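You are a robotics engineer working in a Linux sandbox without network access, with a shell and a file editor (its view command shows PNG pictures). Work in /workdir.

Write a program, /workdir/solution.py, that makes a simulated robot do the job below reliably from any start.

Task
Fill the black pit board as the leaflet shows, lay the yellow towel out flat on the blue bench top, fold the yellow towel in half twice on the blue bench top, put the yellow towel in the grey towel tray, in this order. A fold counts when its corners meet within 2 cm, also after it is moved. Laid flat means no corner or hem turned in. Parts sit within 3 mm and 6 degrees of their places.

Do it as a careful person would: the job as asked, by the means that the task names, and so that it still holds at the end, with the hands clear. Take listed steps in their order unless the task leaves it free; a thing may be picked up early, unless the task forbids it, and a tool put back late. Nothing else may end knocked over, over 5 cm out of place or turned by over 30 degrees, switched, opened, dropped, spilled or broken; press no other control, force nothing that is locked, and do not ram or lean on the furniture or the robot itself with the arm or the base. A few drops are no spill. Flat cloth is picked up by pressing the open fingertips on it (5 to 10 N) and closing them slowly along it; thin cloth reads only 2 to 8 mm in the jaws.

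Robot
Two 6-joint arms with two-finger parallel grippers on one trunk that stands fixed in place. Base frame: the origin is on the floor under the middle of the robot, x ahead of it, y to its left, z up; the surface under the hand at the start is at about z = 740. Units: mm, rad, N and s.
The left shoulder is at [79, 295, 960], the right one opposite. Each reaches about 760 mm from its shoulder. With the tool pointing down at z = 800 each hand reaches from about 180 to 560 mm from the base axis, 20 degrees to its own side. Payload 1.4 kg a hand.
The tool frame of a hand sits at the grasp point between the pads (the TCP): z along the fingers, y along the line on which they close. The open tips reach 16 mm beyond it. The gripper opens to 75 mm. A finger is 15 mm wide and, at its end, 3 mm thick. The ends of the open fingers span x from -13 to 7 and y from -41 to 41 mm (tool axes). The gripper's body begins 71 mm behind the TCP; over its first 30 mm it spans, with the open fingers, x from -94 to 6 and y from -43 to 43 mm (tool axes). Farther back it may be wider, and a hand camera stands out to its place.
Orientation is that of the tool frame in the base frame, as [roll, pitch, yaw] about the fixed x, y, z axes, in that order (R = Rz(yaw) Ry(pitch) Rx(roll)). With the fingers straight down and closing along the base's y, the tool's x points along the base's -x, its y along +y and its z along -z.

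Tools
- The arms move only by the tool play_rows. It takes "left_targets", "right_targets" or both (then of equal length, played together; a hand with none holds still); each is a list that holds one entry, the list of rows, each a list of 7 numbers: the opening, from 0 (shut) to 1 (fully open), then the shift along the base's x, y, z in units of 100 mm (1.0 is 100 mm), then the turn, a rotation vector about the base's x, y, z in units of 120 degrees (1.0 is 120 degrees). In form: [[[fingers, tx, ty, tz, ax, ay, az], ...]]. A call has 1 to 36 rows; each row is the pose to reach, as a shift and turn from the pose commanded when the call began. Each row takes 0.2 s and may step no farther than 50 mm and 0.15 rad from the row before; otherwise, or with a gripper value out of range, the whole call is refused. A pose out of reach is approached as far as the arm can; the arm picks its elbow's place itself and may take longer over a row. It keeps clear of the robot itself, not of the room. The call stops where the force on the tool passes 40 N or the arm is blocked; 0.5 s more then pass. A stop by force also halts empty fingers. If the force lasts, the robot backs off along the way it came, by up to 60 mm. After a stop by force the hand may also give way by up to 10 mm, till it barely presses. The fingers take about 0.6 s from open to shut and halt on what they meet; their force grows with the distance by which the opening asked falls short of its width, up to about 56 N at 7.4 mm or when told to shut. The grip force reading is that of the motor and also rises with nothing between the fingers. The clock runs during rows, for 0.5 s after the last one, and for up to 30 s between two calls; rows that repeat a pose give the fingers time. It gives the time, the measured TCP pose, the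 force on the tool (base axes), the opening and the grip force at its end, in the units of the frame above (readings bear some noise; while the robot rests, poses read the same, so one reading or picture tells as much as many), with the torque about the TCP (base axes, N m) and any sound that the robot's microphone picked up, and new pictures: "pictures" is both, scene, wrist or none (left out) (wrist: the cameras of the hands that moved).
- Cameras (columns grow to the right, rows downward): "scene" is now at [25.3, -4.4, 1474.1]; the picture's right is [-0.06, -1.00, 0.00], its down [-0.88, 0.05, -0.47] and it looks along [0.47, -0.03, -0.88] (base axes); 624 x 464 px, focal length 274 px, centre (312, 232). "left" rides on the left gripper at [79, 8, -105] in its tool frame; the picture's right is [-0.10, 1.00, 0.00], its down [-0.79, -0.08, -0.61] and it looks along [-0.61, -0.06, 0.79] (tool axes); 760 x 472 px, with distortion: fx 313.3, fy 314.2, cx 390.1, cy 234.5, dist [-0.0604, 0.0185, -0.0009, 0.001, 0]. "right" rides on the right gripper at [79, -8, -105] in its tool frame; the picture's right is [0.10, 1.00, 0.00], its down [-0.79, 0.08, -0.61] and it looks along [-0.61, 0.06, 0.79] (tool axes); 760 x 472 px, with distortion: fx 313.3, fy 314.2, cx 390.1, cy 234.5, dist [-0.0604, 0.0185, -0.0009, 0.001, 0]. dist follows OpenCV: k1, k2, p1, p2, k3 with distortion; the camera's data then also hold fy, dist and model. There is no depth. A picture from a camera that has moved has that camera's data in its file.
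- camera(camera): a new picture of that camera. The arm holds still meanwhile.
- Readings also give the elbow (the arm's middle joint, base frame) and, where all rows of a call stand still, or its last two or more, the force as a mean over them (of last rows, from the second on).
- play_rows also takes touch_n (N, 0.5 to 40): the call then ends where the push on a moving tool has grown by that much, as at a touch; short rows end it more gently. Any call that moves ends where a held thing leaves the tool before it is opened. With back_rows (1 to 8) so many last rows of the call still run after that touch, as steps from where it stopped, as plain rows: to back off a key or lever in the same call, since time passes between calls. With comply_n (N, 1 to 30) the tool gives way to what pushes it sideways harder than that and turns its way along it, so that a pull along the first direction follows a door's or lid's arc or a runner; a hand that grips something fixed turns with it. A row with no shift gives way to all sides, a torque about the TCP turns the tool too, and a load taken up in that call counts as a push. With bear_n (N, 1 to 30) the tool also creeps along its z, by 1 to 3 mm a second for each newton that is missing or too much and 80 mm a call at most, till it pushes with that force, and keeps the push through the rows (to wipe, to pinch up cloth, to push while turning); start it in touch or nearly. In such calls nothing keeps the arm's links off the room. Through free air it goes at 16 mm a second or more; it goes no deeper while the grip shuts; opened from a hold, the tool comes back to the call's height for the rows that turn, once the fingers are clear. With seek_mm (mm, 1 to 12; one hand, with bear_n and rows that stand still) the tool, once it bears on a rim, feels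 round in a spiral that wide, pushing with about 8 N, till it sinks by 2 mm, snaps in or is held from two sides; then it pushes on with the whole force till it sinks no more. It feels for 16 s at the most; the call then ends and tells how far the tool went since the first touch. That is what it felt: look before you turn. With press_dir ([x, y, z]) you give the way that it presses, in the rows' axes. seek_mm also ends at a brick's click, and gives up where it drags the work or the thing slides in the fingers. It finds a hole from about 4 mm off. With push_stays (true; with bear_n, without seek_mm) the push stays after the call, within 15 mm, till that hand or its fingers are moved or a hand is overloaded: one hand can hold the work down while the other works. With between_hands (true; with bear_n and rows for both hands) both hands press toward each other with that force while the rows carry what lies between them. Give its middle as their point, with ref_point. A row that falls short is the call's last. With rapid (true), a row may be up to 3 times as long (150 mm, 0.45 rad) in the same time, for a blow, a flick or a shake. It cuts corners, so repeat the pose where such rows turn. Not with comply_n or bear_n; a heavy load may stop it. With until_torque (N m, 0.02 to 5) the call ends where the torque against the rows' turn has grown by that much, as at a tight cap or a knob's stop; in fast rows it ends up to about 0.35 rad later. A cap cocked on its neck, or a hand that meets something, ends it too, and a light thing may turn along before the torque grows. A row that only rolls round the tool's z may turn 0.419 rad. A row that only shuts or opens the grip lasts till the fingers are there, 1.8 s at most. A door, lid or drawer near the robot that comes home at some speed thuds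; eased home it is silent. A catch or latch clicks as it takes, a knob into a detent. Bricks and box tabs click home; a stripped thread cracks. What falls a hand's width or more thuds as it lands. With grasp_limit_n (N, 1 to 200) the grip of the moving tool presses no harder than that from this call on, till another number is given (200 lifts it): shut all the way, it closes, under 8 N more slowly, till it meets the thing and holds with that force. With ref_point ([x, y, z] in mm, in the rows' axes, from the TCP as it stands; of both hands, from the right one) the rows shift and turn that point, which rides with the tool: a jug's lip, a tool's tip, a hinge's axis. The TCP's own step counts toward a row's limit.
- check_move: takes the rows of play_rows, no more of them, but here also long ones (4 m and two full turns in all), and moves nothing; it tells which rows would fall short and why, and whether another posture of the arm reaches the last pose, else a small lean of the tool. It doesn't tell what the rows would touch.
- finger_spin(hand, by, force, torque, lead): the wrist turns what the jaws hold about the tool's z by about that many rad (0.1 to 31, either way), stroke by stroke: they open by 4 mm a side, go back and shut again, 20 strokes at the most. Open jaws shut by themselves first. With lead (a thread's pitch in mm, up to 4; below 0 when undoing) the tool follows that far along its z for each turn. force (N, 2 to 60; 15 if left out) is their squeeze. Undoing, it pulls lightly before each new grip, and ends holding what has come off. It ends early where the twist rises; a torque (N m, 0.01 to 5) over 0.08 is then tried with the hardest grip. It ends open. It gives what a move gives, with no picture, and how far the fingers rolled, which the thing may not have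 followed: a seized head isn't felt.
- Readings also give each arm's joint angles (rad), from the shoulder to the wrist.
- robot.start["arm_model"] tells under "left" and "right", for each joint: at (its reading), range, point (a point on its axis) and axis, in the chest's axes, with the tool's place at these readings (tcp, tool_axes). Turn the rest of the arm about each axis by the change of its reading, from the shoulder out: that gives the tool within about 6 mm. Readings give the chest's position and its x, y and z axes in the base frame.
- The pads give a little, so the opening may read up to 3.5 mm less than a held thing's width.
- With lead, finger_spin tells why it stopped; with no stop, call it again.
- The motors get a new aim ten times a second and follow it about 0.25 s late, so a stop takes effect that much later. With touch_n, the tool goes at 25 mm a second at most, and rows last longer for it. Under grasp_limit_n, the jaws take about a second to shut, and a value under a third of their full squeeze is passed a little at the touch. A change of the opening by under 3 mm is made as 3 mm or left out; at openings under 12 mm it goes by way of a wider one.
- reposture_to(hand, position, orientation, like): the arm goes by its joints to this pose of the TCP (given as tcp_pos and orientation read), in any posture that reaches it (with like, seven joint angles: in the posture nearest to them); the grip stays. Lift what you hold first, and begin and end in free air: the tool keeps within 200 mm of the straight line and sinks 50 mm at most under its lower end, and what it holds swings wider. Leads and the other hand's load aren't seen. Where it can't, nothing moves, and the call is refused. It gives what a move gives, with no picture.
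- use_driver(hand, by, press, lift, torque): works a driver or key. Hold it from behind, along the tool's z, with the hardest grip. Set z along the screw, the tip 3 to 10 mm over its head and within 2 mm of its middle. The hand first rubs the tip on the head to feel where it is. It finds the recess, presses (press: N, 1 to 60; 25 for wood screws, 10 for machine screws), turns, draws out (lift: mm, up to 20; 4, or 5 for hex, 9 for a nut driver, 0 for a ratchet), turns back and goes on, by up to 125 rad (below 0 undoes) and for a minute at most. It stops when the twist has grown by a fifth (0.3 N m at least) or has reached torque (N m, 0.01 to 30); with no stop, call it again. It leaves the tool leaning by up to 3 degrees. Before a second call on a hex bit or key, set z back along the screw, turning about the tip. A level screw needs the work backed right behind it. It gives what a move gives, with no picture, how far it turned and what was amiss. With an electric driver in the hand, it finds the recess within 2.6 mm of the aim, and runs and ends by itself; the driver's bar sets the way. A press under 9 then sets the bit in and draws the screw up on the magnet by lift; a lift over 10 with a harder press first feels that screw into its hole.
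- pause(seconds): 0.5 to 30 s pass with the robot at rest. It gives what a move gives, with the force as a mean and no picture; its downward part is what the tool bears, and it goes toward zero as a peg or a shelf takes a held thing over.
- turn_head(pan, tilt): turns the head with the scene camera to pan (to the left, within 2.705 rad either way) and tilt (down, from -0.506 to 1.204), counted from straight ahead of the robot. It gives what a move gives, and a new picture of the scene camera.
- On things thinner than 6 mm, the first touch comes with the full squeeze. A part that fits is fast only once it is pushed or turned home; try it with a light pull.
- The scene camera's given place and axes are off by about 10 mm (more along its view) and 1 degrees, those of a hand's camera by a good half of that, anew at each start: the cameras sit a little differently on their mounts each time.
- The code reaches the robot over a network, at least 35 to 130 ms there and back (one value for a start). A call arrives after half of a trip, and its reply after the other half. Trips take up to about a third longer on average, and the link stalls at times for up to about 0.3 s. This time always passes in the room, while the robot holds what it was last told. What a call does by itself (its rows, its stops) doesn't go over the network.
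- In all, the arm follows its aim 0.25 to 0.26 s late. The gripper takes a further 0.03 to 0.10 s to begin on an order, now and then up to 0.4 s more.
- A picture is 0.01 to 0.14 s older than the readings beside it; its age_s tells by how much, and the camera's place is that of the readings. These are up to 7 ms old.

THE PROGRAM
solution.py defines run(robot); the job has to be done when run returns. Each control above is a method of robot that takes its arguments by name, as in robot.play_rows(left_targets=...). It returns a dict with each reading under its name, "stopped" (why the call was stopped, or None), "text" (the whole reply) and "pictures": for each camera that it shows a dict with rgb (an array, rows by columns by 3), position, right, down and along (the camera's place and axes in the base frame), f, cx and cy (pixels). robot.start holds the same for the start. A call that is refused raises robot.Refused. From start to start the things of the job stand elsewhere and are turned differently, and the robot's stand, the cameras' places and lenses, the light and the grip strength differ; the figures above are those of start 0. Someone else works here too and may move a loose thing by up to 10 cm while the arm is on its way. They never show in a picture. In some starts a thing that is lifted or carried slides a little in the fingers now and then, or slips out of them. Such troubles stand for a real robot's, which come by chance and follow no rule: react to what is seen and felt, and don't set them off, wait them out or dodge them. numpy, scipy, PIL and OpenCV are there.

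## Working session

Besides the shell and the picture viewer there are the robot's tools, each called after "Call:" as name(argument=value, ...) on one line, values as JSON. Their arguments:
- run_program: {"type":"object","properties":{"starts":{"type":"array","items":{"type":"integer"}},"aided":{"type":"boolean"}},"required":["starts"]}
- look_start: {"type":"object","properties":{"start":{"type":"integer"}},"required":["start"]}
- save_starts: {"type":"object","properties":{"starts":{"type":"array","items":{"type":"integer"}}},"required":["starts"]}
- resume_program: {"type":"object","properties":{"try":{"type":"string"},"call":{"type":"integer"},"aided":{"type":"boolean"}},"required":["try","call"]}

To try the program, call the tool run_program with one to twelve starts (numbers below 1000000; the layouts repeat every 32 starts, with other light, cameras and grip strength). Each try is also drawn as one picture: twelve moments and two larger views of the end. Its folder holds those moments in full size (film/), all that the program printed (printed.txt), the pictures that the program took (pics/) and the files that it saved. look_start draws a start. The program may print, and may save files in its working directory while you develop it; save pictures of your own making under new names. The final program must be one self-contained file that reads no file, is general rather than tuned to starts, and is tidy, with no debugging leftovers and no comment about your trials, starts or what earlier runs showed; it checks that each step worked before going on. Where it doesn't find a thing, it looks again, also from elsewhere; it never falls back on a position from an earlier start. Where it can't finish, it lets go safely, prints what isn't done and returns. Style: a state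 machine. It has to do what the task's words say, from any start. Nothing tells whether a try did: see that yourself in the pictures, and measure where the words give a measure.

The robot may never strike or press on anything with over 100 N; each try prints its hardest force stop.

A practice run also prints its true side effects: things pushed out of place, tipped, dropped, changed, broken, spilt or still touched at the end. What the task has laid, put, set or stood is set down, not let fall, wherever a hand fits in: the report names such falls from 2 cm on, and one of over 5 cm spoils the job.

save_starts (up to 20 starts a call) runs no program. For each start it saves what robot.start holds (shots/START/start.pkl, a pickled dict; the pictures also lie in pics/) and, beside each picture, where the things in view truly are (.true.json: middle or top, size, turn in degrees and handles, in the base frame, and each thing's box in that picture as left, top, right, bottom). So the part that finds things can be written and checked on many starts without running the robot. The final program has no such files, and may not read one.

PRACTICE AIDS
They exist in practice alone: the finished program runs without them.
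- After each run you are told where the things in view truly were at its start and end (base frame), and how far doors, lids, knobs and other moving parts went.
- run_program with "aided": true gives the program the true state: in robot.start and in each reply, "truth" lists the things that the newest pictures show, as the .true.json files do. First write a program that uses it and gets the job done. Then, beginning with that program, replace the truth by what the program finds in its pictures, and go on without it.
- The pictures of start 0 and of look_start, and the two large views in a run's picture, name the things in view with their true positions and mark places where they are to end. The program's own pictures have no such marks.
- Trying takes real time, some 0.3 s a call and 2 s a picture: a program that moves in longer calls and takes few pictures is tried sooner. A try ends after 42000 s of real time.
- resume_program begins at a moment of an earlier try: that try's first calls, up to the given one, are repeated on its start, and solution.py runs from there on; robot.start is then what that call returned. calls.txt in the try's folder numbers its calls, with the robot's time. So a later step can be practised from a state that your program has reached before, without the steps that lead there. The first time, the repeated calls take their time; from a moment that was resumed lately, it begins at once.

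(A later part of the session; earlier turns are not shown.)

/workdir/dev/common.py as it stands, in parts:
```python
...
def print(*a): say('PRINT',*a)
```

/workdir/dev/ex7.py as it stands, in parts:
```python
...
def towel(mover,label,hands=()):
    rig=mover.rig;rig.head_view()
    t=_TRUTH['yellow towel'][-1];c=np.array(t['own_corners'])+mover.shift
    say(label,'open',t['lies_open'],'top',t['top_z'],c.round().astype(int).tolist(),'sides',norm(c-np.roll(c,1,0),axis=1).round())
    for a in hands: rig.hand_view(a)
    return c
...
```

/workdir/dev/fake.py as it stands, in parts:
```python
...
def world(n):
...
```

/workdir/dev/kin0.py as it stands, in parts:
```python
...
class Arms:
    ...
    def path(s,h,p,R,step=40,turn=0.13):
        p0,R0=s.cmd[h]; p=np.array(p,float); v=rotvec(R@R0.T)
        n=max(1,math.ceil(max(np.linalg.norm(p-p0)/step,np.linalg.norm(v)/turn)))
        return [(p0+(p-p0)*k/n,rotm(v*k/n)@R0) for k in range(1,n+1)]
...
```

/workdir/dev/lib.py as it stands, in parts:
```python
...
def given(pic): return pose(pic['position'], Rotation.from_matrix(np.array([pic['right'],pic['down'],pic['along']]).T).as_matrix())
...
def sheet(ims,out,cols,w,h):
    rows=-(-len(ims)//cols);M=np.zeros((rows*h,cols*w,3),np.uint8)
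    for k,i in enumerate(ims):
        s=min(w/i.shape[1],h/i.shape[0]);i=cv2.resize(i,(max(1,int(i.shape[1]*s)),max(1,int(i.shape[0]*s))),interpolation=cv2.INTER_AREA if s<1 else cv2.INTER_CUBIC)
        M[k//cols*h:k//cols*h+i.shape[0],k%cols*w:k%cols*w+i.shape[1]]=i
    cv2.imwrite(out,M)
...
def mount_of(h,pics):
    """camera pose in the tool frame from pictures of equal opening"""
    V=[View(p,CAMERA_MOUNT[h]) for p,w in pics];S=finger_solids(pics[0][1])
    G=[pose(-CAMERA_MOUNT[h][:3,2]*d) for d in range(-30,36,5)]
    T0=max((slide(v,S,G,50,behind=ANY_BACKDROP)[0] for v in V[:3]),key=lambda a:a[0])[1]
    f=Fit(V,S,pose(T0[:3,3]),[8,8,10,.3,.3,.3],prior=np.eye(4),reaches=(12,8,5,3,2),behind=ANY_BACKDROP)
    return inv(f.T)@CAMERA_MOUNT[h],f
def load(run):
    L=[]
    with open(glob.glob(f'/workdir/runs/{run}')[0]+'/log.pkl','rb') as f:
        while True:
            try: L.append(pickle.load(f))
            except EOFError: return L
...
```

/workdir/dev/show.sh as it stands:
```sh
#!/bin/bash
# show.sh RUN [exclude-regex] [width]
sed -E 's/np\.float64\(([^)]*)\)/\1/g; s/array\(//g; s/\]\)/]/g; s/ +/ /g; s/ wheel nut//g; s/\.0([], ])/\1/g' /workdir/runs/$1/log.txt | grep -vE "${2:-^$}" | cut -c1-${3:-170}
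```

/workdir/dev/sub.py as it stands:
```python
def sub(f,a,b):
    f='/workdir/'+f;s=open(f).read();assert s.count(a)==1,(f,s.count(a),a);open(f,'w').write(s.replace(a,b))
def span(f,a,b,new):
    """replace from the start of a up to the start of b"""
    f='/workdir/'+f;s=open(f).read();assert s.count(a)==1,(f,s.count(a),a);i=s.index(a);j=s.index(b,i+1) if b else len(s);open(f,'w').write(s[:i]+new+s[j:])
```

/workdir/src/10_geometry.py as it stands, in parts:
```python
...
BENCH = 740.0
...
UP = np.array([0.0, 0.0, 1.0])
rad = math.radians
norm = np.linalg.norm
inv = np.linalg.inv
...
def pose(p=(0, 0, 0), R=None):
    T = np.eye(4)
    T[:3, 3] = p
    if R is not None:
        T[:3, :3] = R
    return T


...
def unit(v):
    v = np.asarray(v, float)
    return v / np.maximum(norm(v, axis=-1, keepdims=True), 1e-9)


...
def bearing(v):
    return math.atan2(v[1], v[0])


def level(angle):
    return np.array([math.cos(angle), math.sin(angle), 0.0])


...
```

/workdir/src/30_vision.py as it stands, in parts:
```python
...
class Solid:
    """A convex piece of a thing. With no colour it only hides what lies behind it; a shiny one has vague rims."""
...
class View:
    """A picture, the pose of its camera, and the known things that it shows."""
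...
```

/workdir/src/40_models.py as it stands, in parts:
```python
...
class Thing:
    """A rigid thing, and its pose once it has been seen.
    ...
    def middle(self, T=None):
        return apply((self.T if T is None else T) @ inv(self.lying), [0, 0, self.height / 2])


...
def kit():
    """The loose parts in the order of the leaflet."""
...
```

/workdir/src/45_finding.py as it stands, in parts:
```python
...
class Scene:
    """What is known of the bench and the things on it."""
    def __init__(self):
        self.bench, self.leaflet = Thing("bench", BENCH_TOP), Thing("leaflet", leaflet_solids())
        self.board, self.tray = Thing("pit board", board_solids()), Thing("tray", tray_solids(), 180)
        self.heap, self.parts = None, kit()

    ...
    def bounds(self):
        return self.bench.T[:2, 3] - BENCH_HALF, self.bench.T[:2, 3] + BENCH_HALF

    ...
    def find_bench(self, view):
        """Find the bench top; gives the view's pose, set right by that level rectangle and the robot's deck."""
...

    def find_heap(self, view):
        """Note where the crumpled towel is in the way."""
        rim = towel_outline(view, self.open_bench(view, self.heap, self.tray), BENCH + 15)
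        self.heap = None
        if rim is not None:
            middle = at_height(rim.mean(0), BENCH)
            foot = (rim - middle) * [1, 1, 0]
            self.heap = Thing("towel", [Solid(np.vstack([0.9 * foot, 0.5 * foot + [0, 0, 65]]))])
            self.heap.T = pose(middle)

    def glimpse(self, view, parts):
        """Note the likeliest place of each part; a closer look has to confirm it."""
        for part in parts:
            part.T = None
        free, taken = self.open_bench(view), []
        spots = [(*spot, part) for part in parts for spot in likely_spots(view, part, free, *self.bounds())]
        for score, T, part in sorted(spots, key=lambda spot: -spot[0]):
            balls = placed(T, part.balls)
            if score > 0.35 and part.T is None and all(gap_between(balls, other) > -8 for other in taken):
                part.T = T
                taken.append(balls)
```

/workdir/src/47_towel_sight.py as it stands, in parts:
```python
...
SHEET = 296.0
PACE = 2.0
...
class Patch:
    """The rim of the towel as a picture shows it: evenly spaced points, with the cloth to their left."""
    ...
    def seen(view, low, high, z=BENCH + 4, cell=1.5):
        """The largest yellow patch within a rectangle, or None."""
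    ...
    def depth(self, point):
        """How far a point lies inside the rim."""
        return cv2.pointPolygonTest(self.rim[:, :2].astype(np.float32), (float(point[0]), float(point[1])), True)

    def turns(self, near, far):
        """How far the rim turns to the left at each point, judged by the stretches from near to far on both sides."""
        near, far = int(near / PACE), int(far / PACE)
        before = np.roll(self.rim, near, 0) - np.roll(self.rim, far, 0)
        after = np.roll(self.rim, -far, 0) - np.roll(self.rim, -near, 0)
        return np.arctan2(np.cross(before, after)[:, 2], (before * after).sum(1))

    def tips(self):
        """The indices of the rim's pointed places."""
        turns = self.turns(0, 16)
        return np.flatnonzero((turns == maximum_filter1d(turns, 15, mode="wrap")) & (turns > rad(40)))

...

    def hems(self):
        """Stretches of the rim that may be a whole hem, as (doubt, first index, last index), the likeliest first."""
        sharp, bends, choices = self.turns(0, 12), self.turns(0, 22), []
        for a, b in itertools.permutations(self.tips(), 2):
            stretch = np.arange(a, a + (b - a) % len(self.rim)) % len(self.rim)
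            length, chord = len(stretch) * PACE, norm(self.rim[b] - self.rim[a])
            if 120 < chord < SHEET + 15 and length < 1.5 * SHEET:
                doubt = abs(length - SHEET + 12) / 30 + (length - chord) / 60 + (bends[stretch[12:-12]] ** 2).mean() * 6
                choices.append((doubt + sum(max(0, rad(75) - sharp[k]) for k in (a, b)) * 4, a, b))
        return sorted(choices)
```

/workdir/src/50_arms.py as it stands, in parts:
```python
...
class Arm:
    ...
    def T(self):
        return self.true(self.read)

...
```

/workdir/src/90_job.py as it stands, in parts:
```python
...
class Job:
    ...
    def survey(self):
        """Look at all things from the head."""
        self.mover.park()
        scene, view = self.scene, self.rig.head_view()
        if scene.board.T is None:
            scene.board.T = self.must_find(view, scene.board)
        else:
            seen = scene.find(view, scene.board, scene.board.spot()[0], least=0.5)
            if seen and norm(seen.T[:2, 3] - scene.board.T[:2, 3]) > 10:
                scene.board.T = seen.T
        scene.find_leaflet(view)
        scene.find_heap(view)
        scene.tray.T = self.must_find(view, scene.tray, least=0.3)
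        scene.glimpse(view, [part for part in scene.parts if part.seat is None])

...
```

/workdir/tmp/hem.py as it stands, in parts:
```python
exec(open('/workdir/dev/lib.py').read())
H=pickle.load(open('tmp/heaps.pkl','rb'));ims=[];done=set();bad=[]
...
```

View /workdir/tmp/a.png

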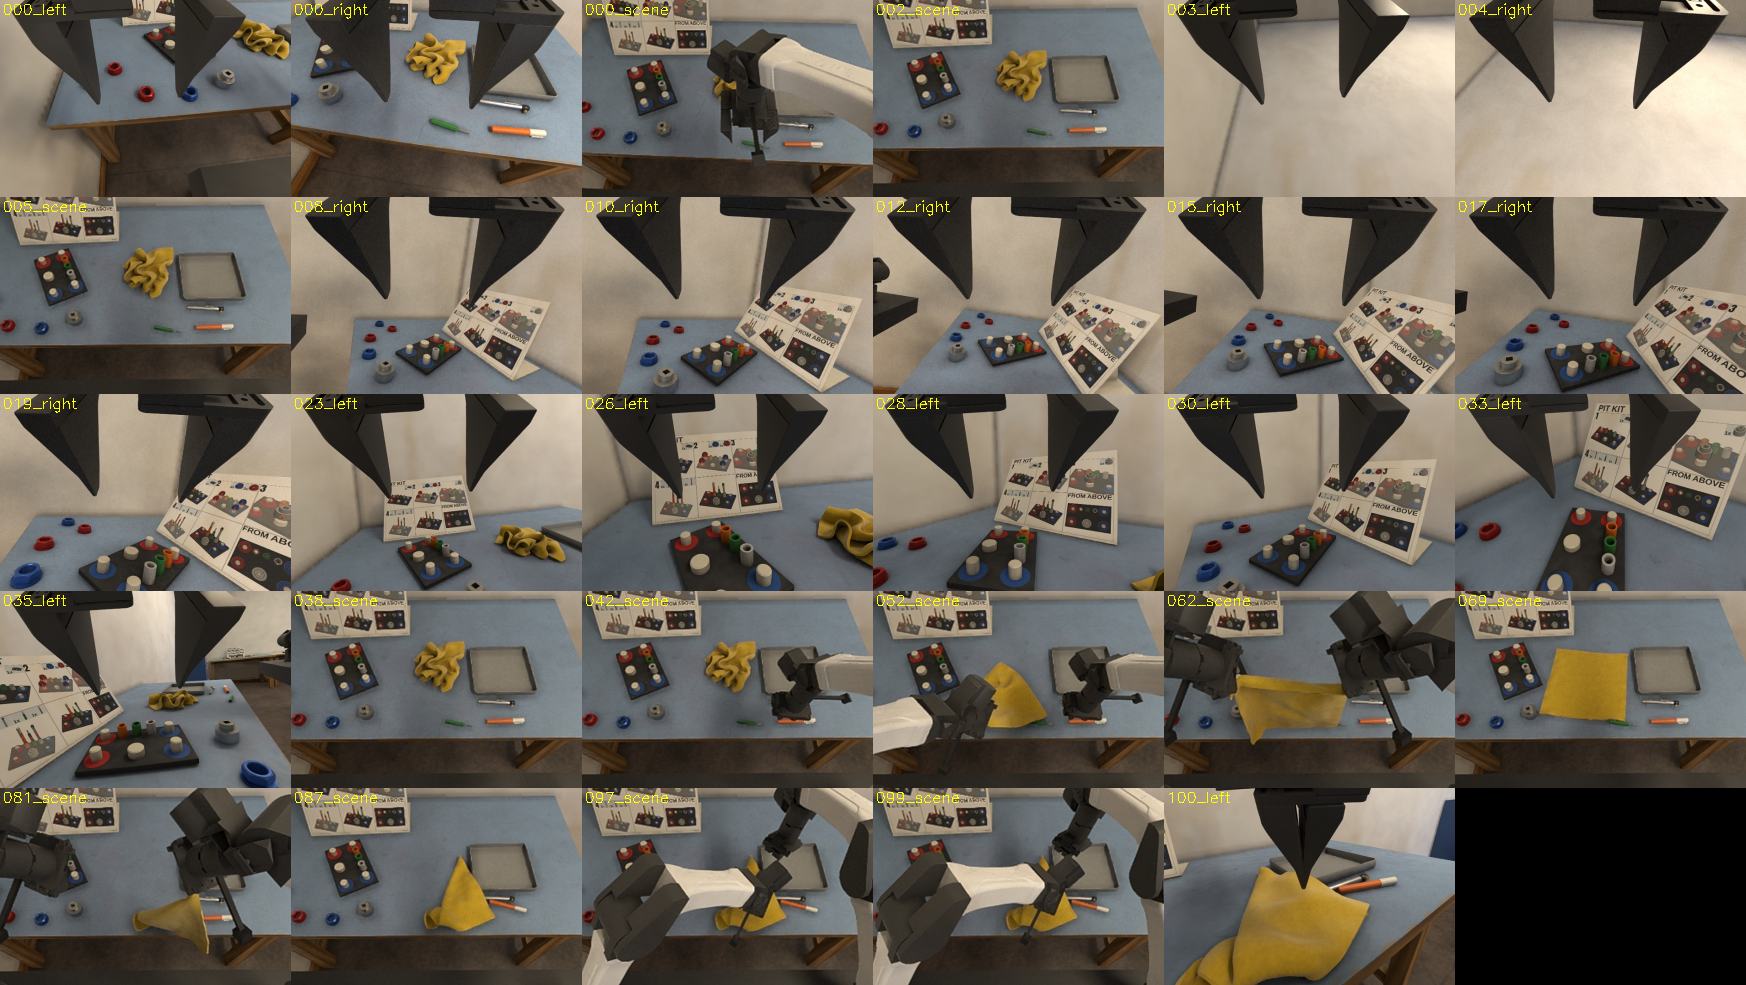

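```bash
cd /workdir; python - <<'E'
exec(open('dev/lib.py').read())
ims=[]
for run in ('011_start33','011_start97'):
    L=load(run)
    for k,(c,a,r,st) in enumerate(L,1):
        if k>=66:
            for name,p in r.get('pictures',{}).items():
                im=p['rgb'][...,::-1]
                im=cv2.resize(im[140:310,200:470],None,fx=2,fy=2,interpolation=cv2.INTER_CUBIC) if name=='scene' else im[::-1,::-1].copy()
                cv2.putText(im,f'{run[-2:]} #{k}',(4,22),0,.8,(0,255,255),2);ims.append(im)
print(len(ims));sheet(ims[-14:],'tmp/a.png',4,440,275)
E
```

```text
24
```

View /workdir/tmp/a.png

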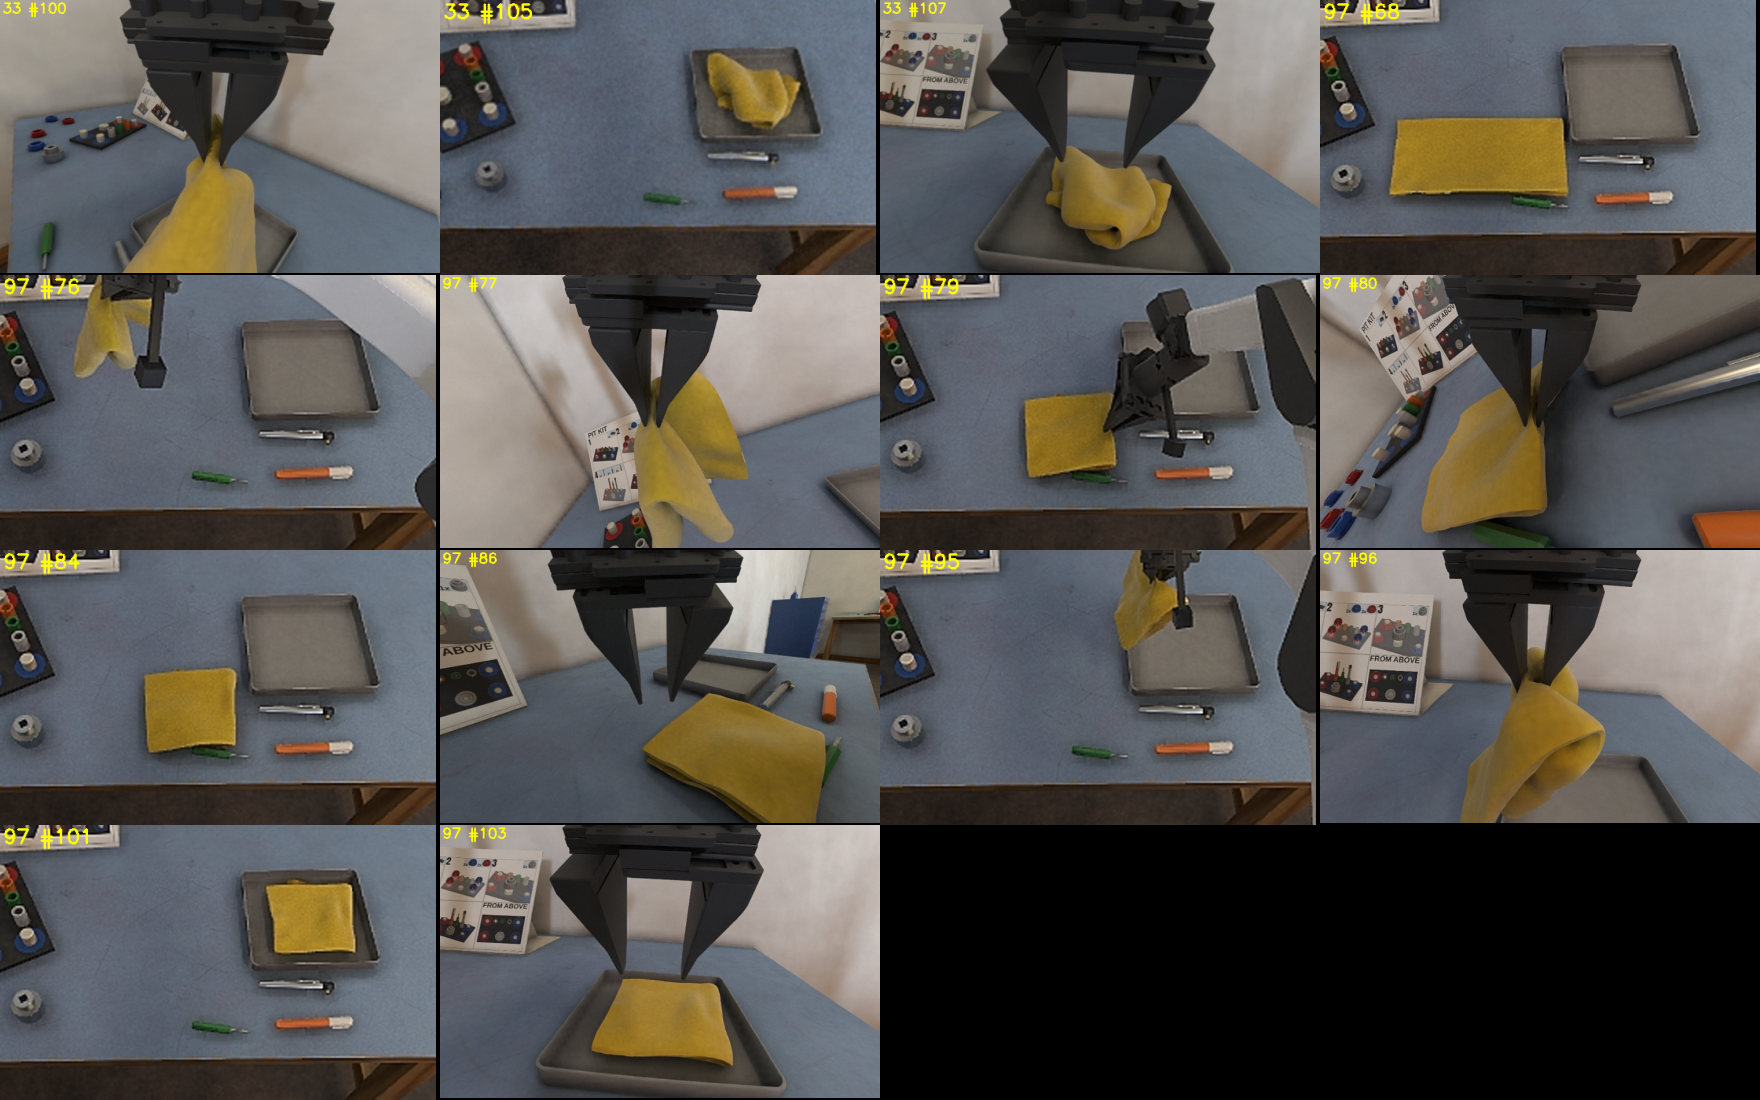

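```bash
cd /workdir; for s in 33 97 129 161 225; do echo "== $s"; dev/show.sh 011_start$s '^$' 220 | grep -E 'shut|ridge |over ' | cut -c16-220 | tail -7 | head -5; done; sed -n 1,200p dev/mock.py | cut -c1-200
```

```text
== 33
hut [('l', -1.2, 3.8, [-2.8, 0.2, 3.6]] [[-4. , -0.5, 3.5]]
hut [('r', 2.9, 3.8, [-1, -1.4, 6.2]] [[-11.3, -2.1, 1.7]]
shut [('l', 0.9, 3.4, [-0.8, 0.1, 4.1], ('r', 1.6, 3.6, [-0.8, -0.9, 4.2]] [[-1.2, 3.8, -0.4], [-5.1, -6.6, 0.9]]
ridge open 0.14 top 980 [[566, 201, 836], [607, 190, 837], [560, -62, 774], [536, -60, 772]] sides [270. 42. 264. 24.]
over open 0.51 top 766 [[508, 197, 743], [518, 198, 751], [488, -98, 755], [476, -93, 744]] sides [292. 13. 298. 17.]
== 97
hut [('l', -0.7, 3.8, [-2.7, 2, 6.5]] [[-4.9, -1.6, 3.5]]
hut [('r', 3.2, 4.8, [-0.8, -1, 7]] [[-14.1, -0.1, 2.7]]
shut [('l', 1.4, 4, [-0.6, 1.5, 5.5], ('r', 1.6, 4.2, [0.1, 0, 5.8]] [[-4.3, 6. , 0.7], [-6.8, -9. , 1.9]]
ridge open 0.12 top 1006 [[532, 128, 781], [565, 130, 779], [578, -100, 861], [544, -91, 862]] sides [234. 33. 245. 35.]
er open 0.5 top 773 [[499, 178, 743], [508, 180, 753], [509, -118, 749], [491, -117, 743]] sides [295. 14. 298. 19.]
== 129
hut [('r', 2.7, 4.3, [-1.5, -0.6, 6.6]] [[-9.9, -0.9, 1.5]]
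shut [('l', 117.8, 0, [-5.7, 0.7, -0.6], ('r', 95.9, 0, [1.1, 0.4, -0.1]] [[-93.6, -1.5, -85.6], [-84.5, 6.9, -65.3]]
shut [('l', 1.9, 4, [-0.6, 1.2, 5.4], ('r', 0.9, 5, [-2.7, -0.7, 6.1]] [[-3.2, 2.9, -0.5], [-5.3, -5.2, 1.8]]
ridge open 0.12 top 1001 [[587, 233, 863], [621, 227, 867], [559, -45, 778], [535, -39, 777]] sides [290. 35. 293. 25.]
over open 0.48 top 772 [[462, 219, 743], [532, 208, 743], [484, -86, 750], [435, -73, 743]] sides [293. 71. 298. 51.]
== 161
hut [('l', 2.8, 4, [-0.6, 1.5, 4.5]] [[-11.1, -2.5, 2.9]]
hut [('r', 3, 4.3, [-1.4, -0.4, 7.1]] [[-9.7, -0.9, 1. ]]
shut [('l', 2.5, 3.4, [-0.8, 0.9, 5.1], ('r', 2.5, 3.4, [1.3, -0.6, 3.9]] [[-2.8, 5.2, -1.4], [-5.9, -9.2, 0.4]]
ridge open 0.16 top 921 [[515, 196, 778], [574, 186, 775], [536, -106, 780], [491, -95, 779]] sides [292. 60. 295. 46.]
over open 0.48 top 765 [[440, 199, 744], [510, 191, 745], [474, -104, 748], [413, -89, 743]] sides [289. 70. 297. 63.]
== 225
hut [('l', -0.2, 4, [-2.3, 1.5, 5.5]] [[-3.6, -1. , 2.2]]
hut [('r', 3.1, 3.8, [-1.1, -0.8, 5.3]] [[-10.9, -0.6, 1.5]]
shut [('l', 1.5, 4, [-0.7, 0.4, 6.2], ('r', 1.7, 4, [-1.9, -1.9, 6.5]] [[-4.3, 5.9, 0.4], [-9.7, -7.8, 3.3]]
ridge open 0.14 top 1014 [[588, 229, 886], [641, 186, 878], [569, -53, 803], [510, -36, 796]] sides [291. 69. 261. 62.]
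over open 0.48 top 776 [[481, 212, 743], [528, 191, 743], [467, -95, 743], [416, -68, 743]] sides [287. 51. 292. 58.]
"""mock.py START [events]: runs solution.py on a kinematic stand-in (no cloth, no physics) in tmp/mock_startN"""
import sys,os,runpy,types
START_=int(sys.argv[1]);EV=sys.argv[2:]
exec(open('/workdir/dev/fake.py').read())
class Refused(Exception): pass
class Mock:
    Refused=Refused
    def __init__(s,n):
        s.M=world(n%32);s.S=s.M.scene;s.start=s.M.rig.robot.start;s.t=0;s.arms={h:Arm(h,s.start) for h in SIDE};s.hold={};s.n=0
        s.S.heap.solids[0].tone=tone(YELLOW);s.head=s.start['pictures']['scene'];s.picks=0
        s.S.tray.solids=[block((-113,113),(-108,108),(0,25),TRAY_GREY)]
    def reply(s,stopped=None,pictures={}):
        r=dict(stopped=stopped,text='',time=s.t,pictures=pictures)
        for h,a in s.arms.items():
            r.update({h+'_tcp_pos':a.read[:3,3].tolist(),h+'_orientation':Rotation.from_matrix(a.read[:3,:3]).as_euler('xyz').tolist(),h+'_gripper_width':a.width,h+'_ft_force':[0,0,0]})
        return r
    def turn_head(s,pan,tilt):
        R=rz(pan)@ry(tilt);s.head=dict(s.head,position=[25,0,1474],right=-R[:,1],down=-R[:,2],along=R[:,0]);return s.camera('scene')
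    def camera(s,camera):
        pic=dict(s.head if camera=='scene' else s.start['pictures'][camera]);T=given(pic) if camera=='scene' else s.arms[camera].T@CAMERA_MOUNT[camera]
        v=View(pic,T);y,x=np.mgrid[0:v.size[1],0:v.size[0]];th=s.S.things()[1:]+[(BENCH_TOP,s.S.bench.T),([block((-70,160),(-430,430),(800,870),BLACK)],pose())]
        for a in s.arms.values(): th+=gripper(a.T,a.width,FINGERS)
        d,w,t=first_hit(th,v.eye,v.rays(np.dstack([x,y])).reshape(-1,3));t[np.isnan(t[:,0])]=tone(BLACK);t[np.isinf(d)]=tone((170,165,160))
        g=t[:,0]/.6-(t[:,1]+t[:,2])/3;rgb=(np.exp(np.c_[g+t[:,1],g,g+t[:,2]])-10).reshape(x.shape+(3,))
        pic['rgb']=cv2.GaussianBlur(rgb,(0,0),.7).clip(0,255).astype(np.uint8);s.n+=1;cv2.imwrite('%03d_%s.png'%(s.n,camera),pic['rgb'][...,::-1]);return s.reply(pictures={camera:pic})
    def play_rows(s,pictures='none',**k):
        stopped=None
        for h,a in s.arms.items():
            rows=np.array(k.get(h+'_targets',[[]])[0])
            if not len(rows): continue
            st=np.diff(np.vstack([np.r_[rows[0,0],np.zeros(6)],rows]),axis=0)
            if len(rows)>36 or norm(st[:,1:4],axis=1).max()>.5 or max(norm(rotvec(rotm(q[4:]*rad(120))@rotm(p[4:]*rad(120)).T)) for p,q in zip(np.vstack([np.zeros(7),rows]),rows))>.15: raise Refused('
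            w=rows[-1];a.read=pose(a.read[:3,3]+100*w[1:4],rotm(w[4:]*rad(120))@a.read[:3,:3]);s.t+=.2*len(rows)/len([q for q in k if 'targets' in q])
            if 'bear_n' in k: a.read=a.reading_at(shifted(a.T,UP*max(-40,BENCH+3-apply(a.T,[0,0,16])[2])))
            want=w[0]*75
            if h in s.hold:
                p,H=s.hold[h];p.T=a.T@H
                drop='drop%d'%s.picks in EV and norm(w[1:4])>.6
                if drop: EV.remove('drop%d'%s.picks);stopped='the held thing left the tool';a.width=0
                if want>p.width or drop:
                    del s.hold[h]
                    if not any(q is p for q,_ in s.hold.values()) and (drop or min(norm(apply(s.S.board.T,q)-p.T[:3,3]) for q in p.seats)>4): p.T=p.at(p.middle(),p.spot()[1])
                else: continue
            elif want<10:
                for p in s.S.parts:
                    l=apply(inv(p.T)@a.T,PAD)
                    if norm(l[:2])<12 and 0<l[2]<max(q.high[2] for q in p.solids) and a.width>p.width: s.hold[h]=p,inv(a.T)@p.T;want=p.width-1;s.picks+=1
            a.width=want
            for e in list(EV):
                if e.startswith('move'):
                    p=(s.S.parts+[s.S.board])[int(e[4:])]
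                    if norm(a.T[:3,3]-p.middle())<130: p.T=shifted(p.T,[-50,70,0]);EV.remove(e)
        s.t+=.7;return s.reply(stopped)
d=f'/workdir/tmp/mock_start{START_}';os.system(f'rm -rf {d};mkdir -p {d}');m=Mock(START_);os.chdir(d)
runpy.run_path('/workdir/solution.py')['run'](m)
print('sim time',round(m.t),'pictures',m.n,[round(min(norm(apply(m.S.board.T,q)-p.T[:3,3]) for q in p.seats),1) for p in m.S.parts])
```

```bash
cd /workdir; python - <<'E'
exec(open('dev/fake.py').read())
for n in range(32):
    S=world(n).scene
    miss=sum(p.T is None for p in S.parts)
    z=[(p.name[:3],*p.middle()[:2].round().astype(int).tolist()) for p in S.parts if p.T is not None and abs(p.middle()[1])<230]
    if len(z)<=2: print(n,miss,z,end='; ')
E
cat runs/015_start153/log.txt | head -5 | cut -c1-200; python - <<'E'
exec(open('/workdir/dev/lib.py').read())
L=load('011_start97')
for k in (56,57,58,59,60,61,62):
    c,a,r,st=L[k-1];print(k,c,{x:y for x,y in a.items() if 'targets' not in x},len(a.get('left_targets',[[]])[0]),r['time'],r['text'][:0])
print([t for t in L[51][2]['truth'] if 'towel' in t['name']])
E
```

```text
0 0 [('soc', 252, 192), ('val', 264, -40)]; 7 0 [('blu', 314, 133), ('val', 252, -31)]; 12 0 [('blu', 393, 161), ('val', 376, -112)]; 13 0 [('blu', 535, 222), ('soc', 343, -107)]; 17 0 [('red', 328, 12), ('blu', 334, -112)]; 22 0 [('red', 263, 144), ('val', 261, -1)]; 25 0 [('val', 308, -160)];   31   6.1 #7 get_ready 
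 198  61.2 #38 calibrate_arms (array([3.3, 2.6, 4.5, 3.7, 4. , 2.5, 2.7, 4. , 2.6, 3.1, 4.4, 4.6]), (array([462.9, 291.4, 740. ]), -1.3710181028152593), [470.0, 298.0, 763.0], [])
 217  68.5 #40 inspect ('valve tool', array([ 295., -165.,  747.]), [308.0, -160.0, 746.0])
 243  77.2 #47 pick r w11.9 hold [-15.   -0.   14.9] tilt 80.2
 337 100.9 #62 hand_over l w11.9 hold [11.4  0.  57.4] tilt -13.7
56 play_rows {'pictures': 'none'} 1 107.8 
57 play_rows {'pictures': 'none', 'bear_n': 5, 'press_dir': [0, 0, -1]} 5 109.3 
58 play_rows {'pictures': 'none', 'bear_n': 5, 'press_dir': [0, 0, -1]} 2 119.9 
59 play_rows {'pictures': 'none'} 2 120.8 
60 play_rows {'pictures': 'none'} 14 124.2 Traceback (most recent call last):
  File "<stdin>", line 4, in <module>
KeyError: 'time'
```

```bash
cd /workdir; python - <<'E'
exec(open('dev/sub.py').read())
span('src/45_finding.py','    def find_heap(self, view):','    def glimpse(','''    def find_towel(self, view):
        """Note the towel's rim, and where it is in the way as a heap."""
        self.towel, self.heap = Patch.seen(view, *self.bounds()), None
        if self.towel:
            foot, top = self.towel.rim - self.towel.middle, UP * 65
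            sectors = [np.vstack([s, 0.6 * s + top, 0 * top, top]) for s in np.array_split(0.9 * foot, 24)]
            self.heap = Thing("towel", [Solid(sector) for sector in sectors])
            self.heap.T = pose(self.towel.middle)

''')
sub('src/45_finding.py','self.heap, self.parts = None, kit()','self.towel, self.heap, self.parts = None, None, kit()')
sub('src/90_job.py','scene.find_heap(view)','scene.find_towel(view)')
span('src/47_towel_sight.py','    def hems(self):',None,'''    def hems(self):
        """Stretches of the rim that may be a whole hem, as (doubt, first index, last index), the likeliest first."""
        sharp, bends, choices = self.turns(0, 12), self.turns(0, 22), []
        for a, b in itertools.permutations(self.tips(), 2):
            stretch = np.arange(a, a + (b - a) % len(self.rim)) % len(self.rim)
            length, chord = len(stretch) * PACE, self.rim[b] - self.rim[a]
            if 120 < norm(chord) < SHEET + 15 and length < 1.5 * SHEET:
                doubt = abs(length - SHEET + 12) / 30 + (length - norm(chord)) / 60
                doubt += 6 * (bends[stretch[12:-12]] ** 2).mean() + 4 * np.maximum(0, rad(75) - sharp[[a, b]]).sum()
                choices.append((doubt + 1.5 * (1 - unit(chord) @ level(rad(-45))), a, b))
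        return sorted(choices)

    def quad(self):
        """The corners, anticlockwise, at which four straight sides fitted to the rim meet."""
        box = np.c_[cv2.boxPoints(cv2.minAreaRect(self.rim[:, :2].astype(np.float32))), np.full(4, BENCH)]
        box = np.array(sorted(box, key=lambda corner: bearing(corner - self.middle)))
        along, across = side_offsets(self.rim, box)
        lines = []
        for k in range(4):
            own = (abs(across).argmin(0) == k) & (abs(along[k] - 0.5) < 0.44)
            points = self.rim[own] if own.sum() > 4 else box[[k, (k + 1) % 4]]
            dx, dy, x, y = cv2.fitLine(points[:, :2].astype(np.float32), cv2.DIST_L2, 0, 0.01, 0.01).ravel()
            lines.append(np.cross([x, y, 1], [x + dx, y + dy, 1]))
        meets = np.cross(np.roll(lines, 1, 0), lines)
        return np.c_[meets[:, :2] / meets[:, 2:], np.full(4, BENCH)]

    def flaw(self):
        """How far the rim and its four straight sides lie apart at the most."""
        corners = self.quad()
        return max(abs(side_offsets(self.rim, corners)[1].min(0)).max(), *(-self.depth(c) for c in corners))


def sides_of(corners):
    return np.roll(corners, -1, 0) - corners


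def side_offsets(points, corners):
    """For each side of a polygon and each point: its share of the way along that side, and how far it lies inside."""
    sides, reach = sides_of(corners)[:, None], points - corners[:, None]
    return (reach * sides).sum(2) / (sides**2).sum(2), np.cross(unit(sides), reach)[..., 2]
''')
E
cat > tmp/q.py <<'E'
exec(open('/workdir/dev/lib.py').read())
for run in sorted(glob.glob('runs/011_*')):
    L=load(os.path.basename(run));S=Scene();err=None
    for k,(c,a,r,st) in enumerate(L,1):
        p=r.get('pictures',{}).get('scene')
        if p is None or min(s['T'][2,3] for s in st.values())<1200: continue
        v=View(p,given(p))
        if err is None: err=inv(v.T)@S.find_bench(v)
        v.T=v.T@err;t=[t for t in r['truth'] if t['name']=='yellow towel'][0]
        if k<20: continue
        P=Patch.seen(v,*S.bounds());q=P.quad();c=np.array(t['own_corners']);j=cdist(q,c).argmin(1)
        if t['lies_open']>.8 or P.flaw()<14: print(run[-3:],k,t['lies_open'],'%.3f'%(P.area/SHEET**2),norm(sides_of(q),axis=1).round().astype(int),'%.1f'%P.flaw(),(q-c[j])[:,:2].round().astype(int).tolist() if t['lies_open']>.8 else '')
E
python tmp/q.py
```

```text
rt1 56 1.0 0.994 [295 287 301 297] 5.5 [[-3, -1], [0, 3], [1, -1], [-3, 0]]
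129 54 0.99 0.978 [292 289 298 293] 8.0 [[-6, 2], [-2, 2], [2, -1], [0, -1]]
129 68 0.99 0.978 [292 289 298 293] 8.2 [[-6, 2], [-2, 2], [2, -1], [0, -1]]
129 84 0.5 0.463 [131 290 146 297] 10.3 
129 100 0.25 0.239 [137 153 150 141] 11.7 
129 117 0.27 0.288 [165 169 154 151] 11.4 
161 54 0.99 0.987 [295 286 300 295] 6.9 [[-3, -1], [-1, 1], [3, -2], [-3, -2]]
161 70 0.49 0.477 [141 297 140 300] 10.1 
161 86 0.28 0.287 [161 166 155 154] 10.1 
193 52 0.86 0.863 [250 289 269 295] 7.6 [[-5, 1], [42, -3], [34, -2], [-1, -2]]
193 66 0.86 0.855 [242 289 267 299] 13.3 [[-3, -4], [41, -2], [4, 2], [0, -2]]
193 98 0.29 0.279 [168 160 155 144] 10.8 
193 115 0.26 0.279 [176 163 163 130] 9.1 
225 54 1.0 0.997 [299 292 297 295] 7.6 [[-6, 1], [-1, 2], [1, 0], [-1, -1]]
225 70 0.5 0.474 [138 299 140 301] 10.3 
t33 56 1.0 0.980 [298 284 296 294] 9.4 [[-7, 0], [-3, 4], [-1, -4], [-1, -3]]
t33 72 0.51 0.497 [148 300 148 292] 6.8 
t33 88 0.27 0.261 [149 164 152 141] 6.9 
t65 54 0.98 0.964 [294 282 294 293] 8.6 [[-5, 0], [-5, 3], [-3, -5], [-2, -5]]
t97 52 0.99 0.992 [296 286 301 297] 7.5 [[-5, -1], [-1, 2], [2, -1], [-2, 0]]
t97 68 0.52 0.516 [153 301 150 297] 5.1 
t97 84 0.27 0.269 [154 163 154 146] 6.9 
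t97 101 0.28 0.300 [162 168 173 148] 9.8 
```

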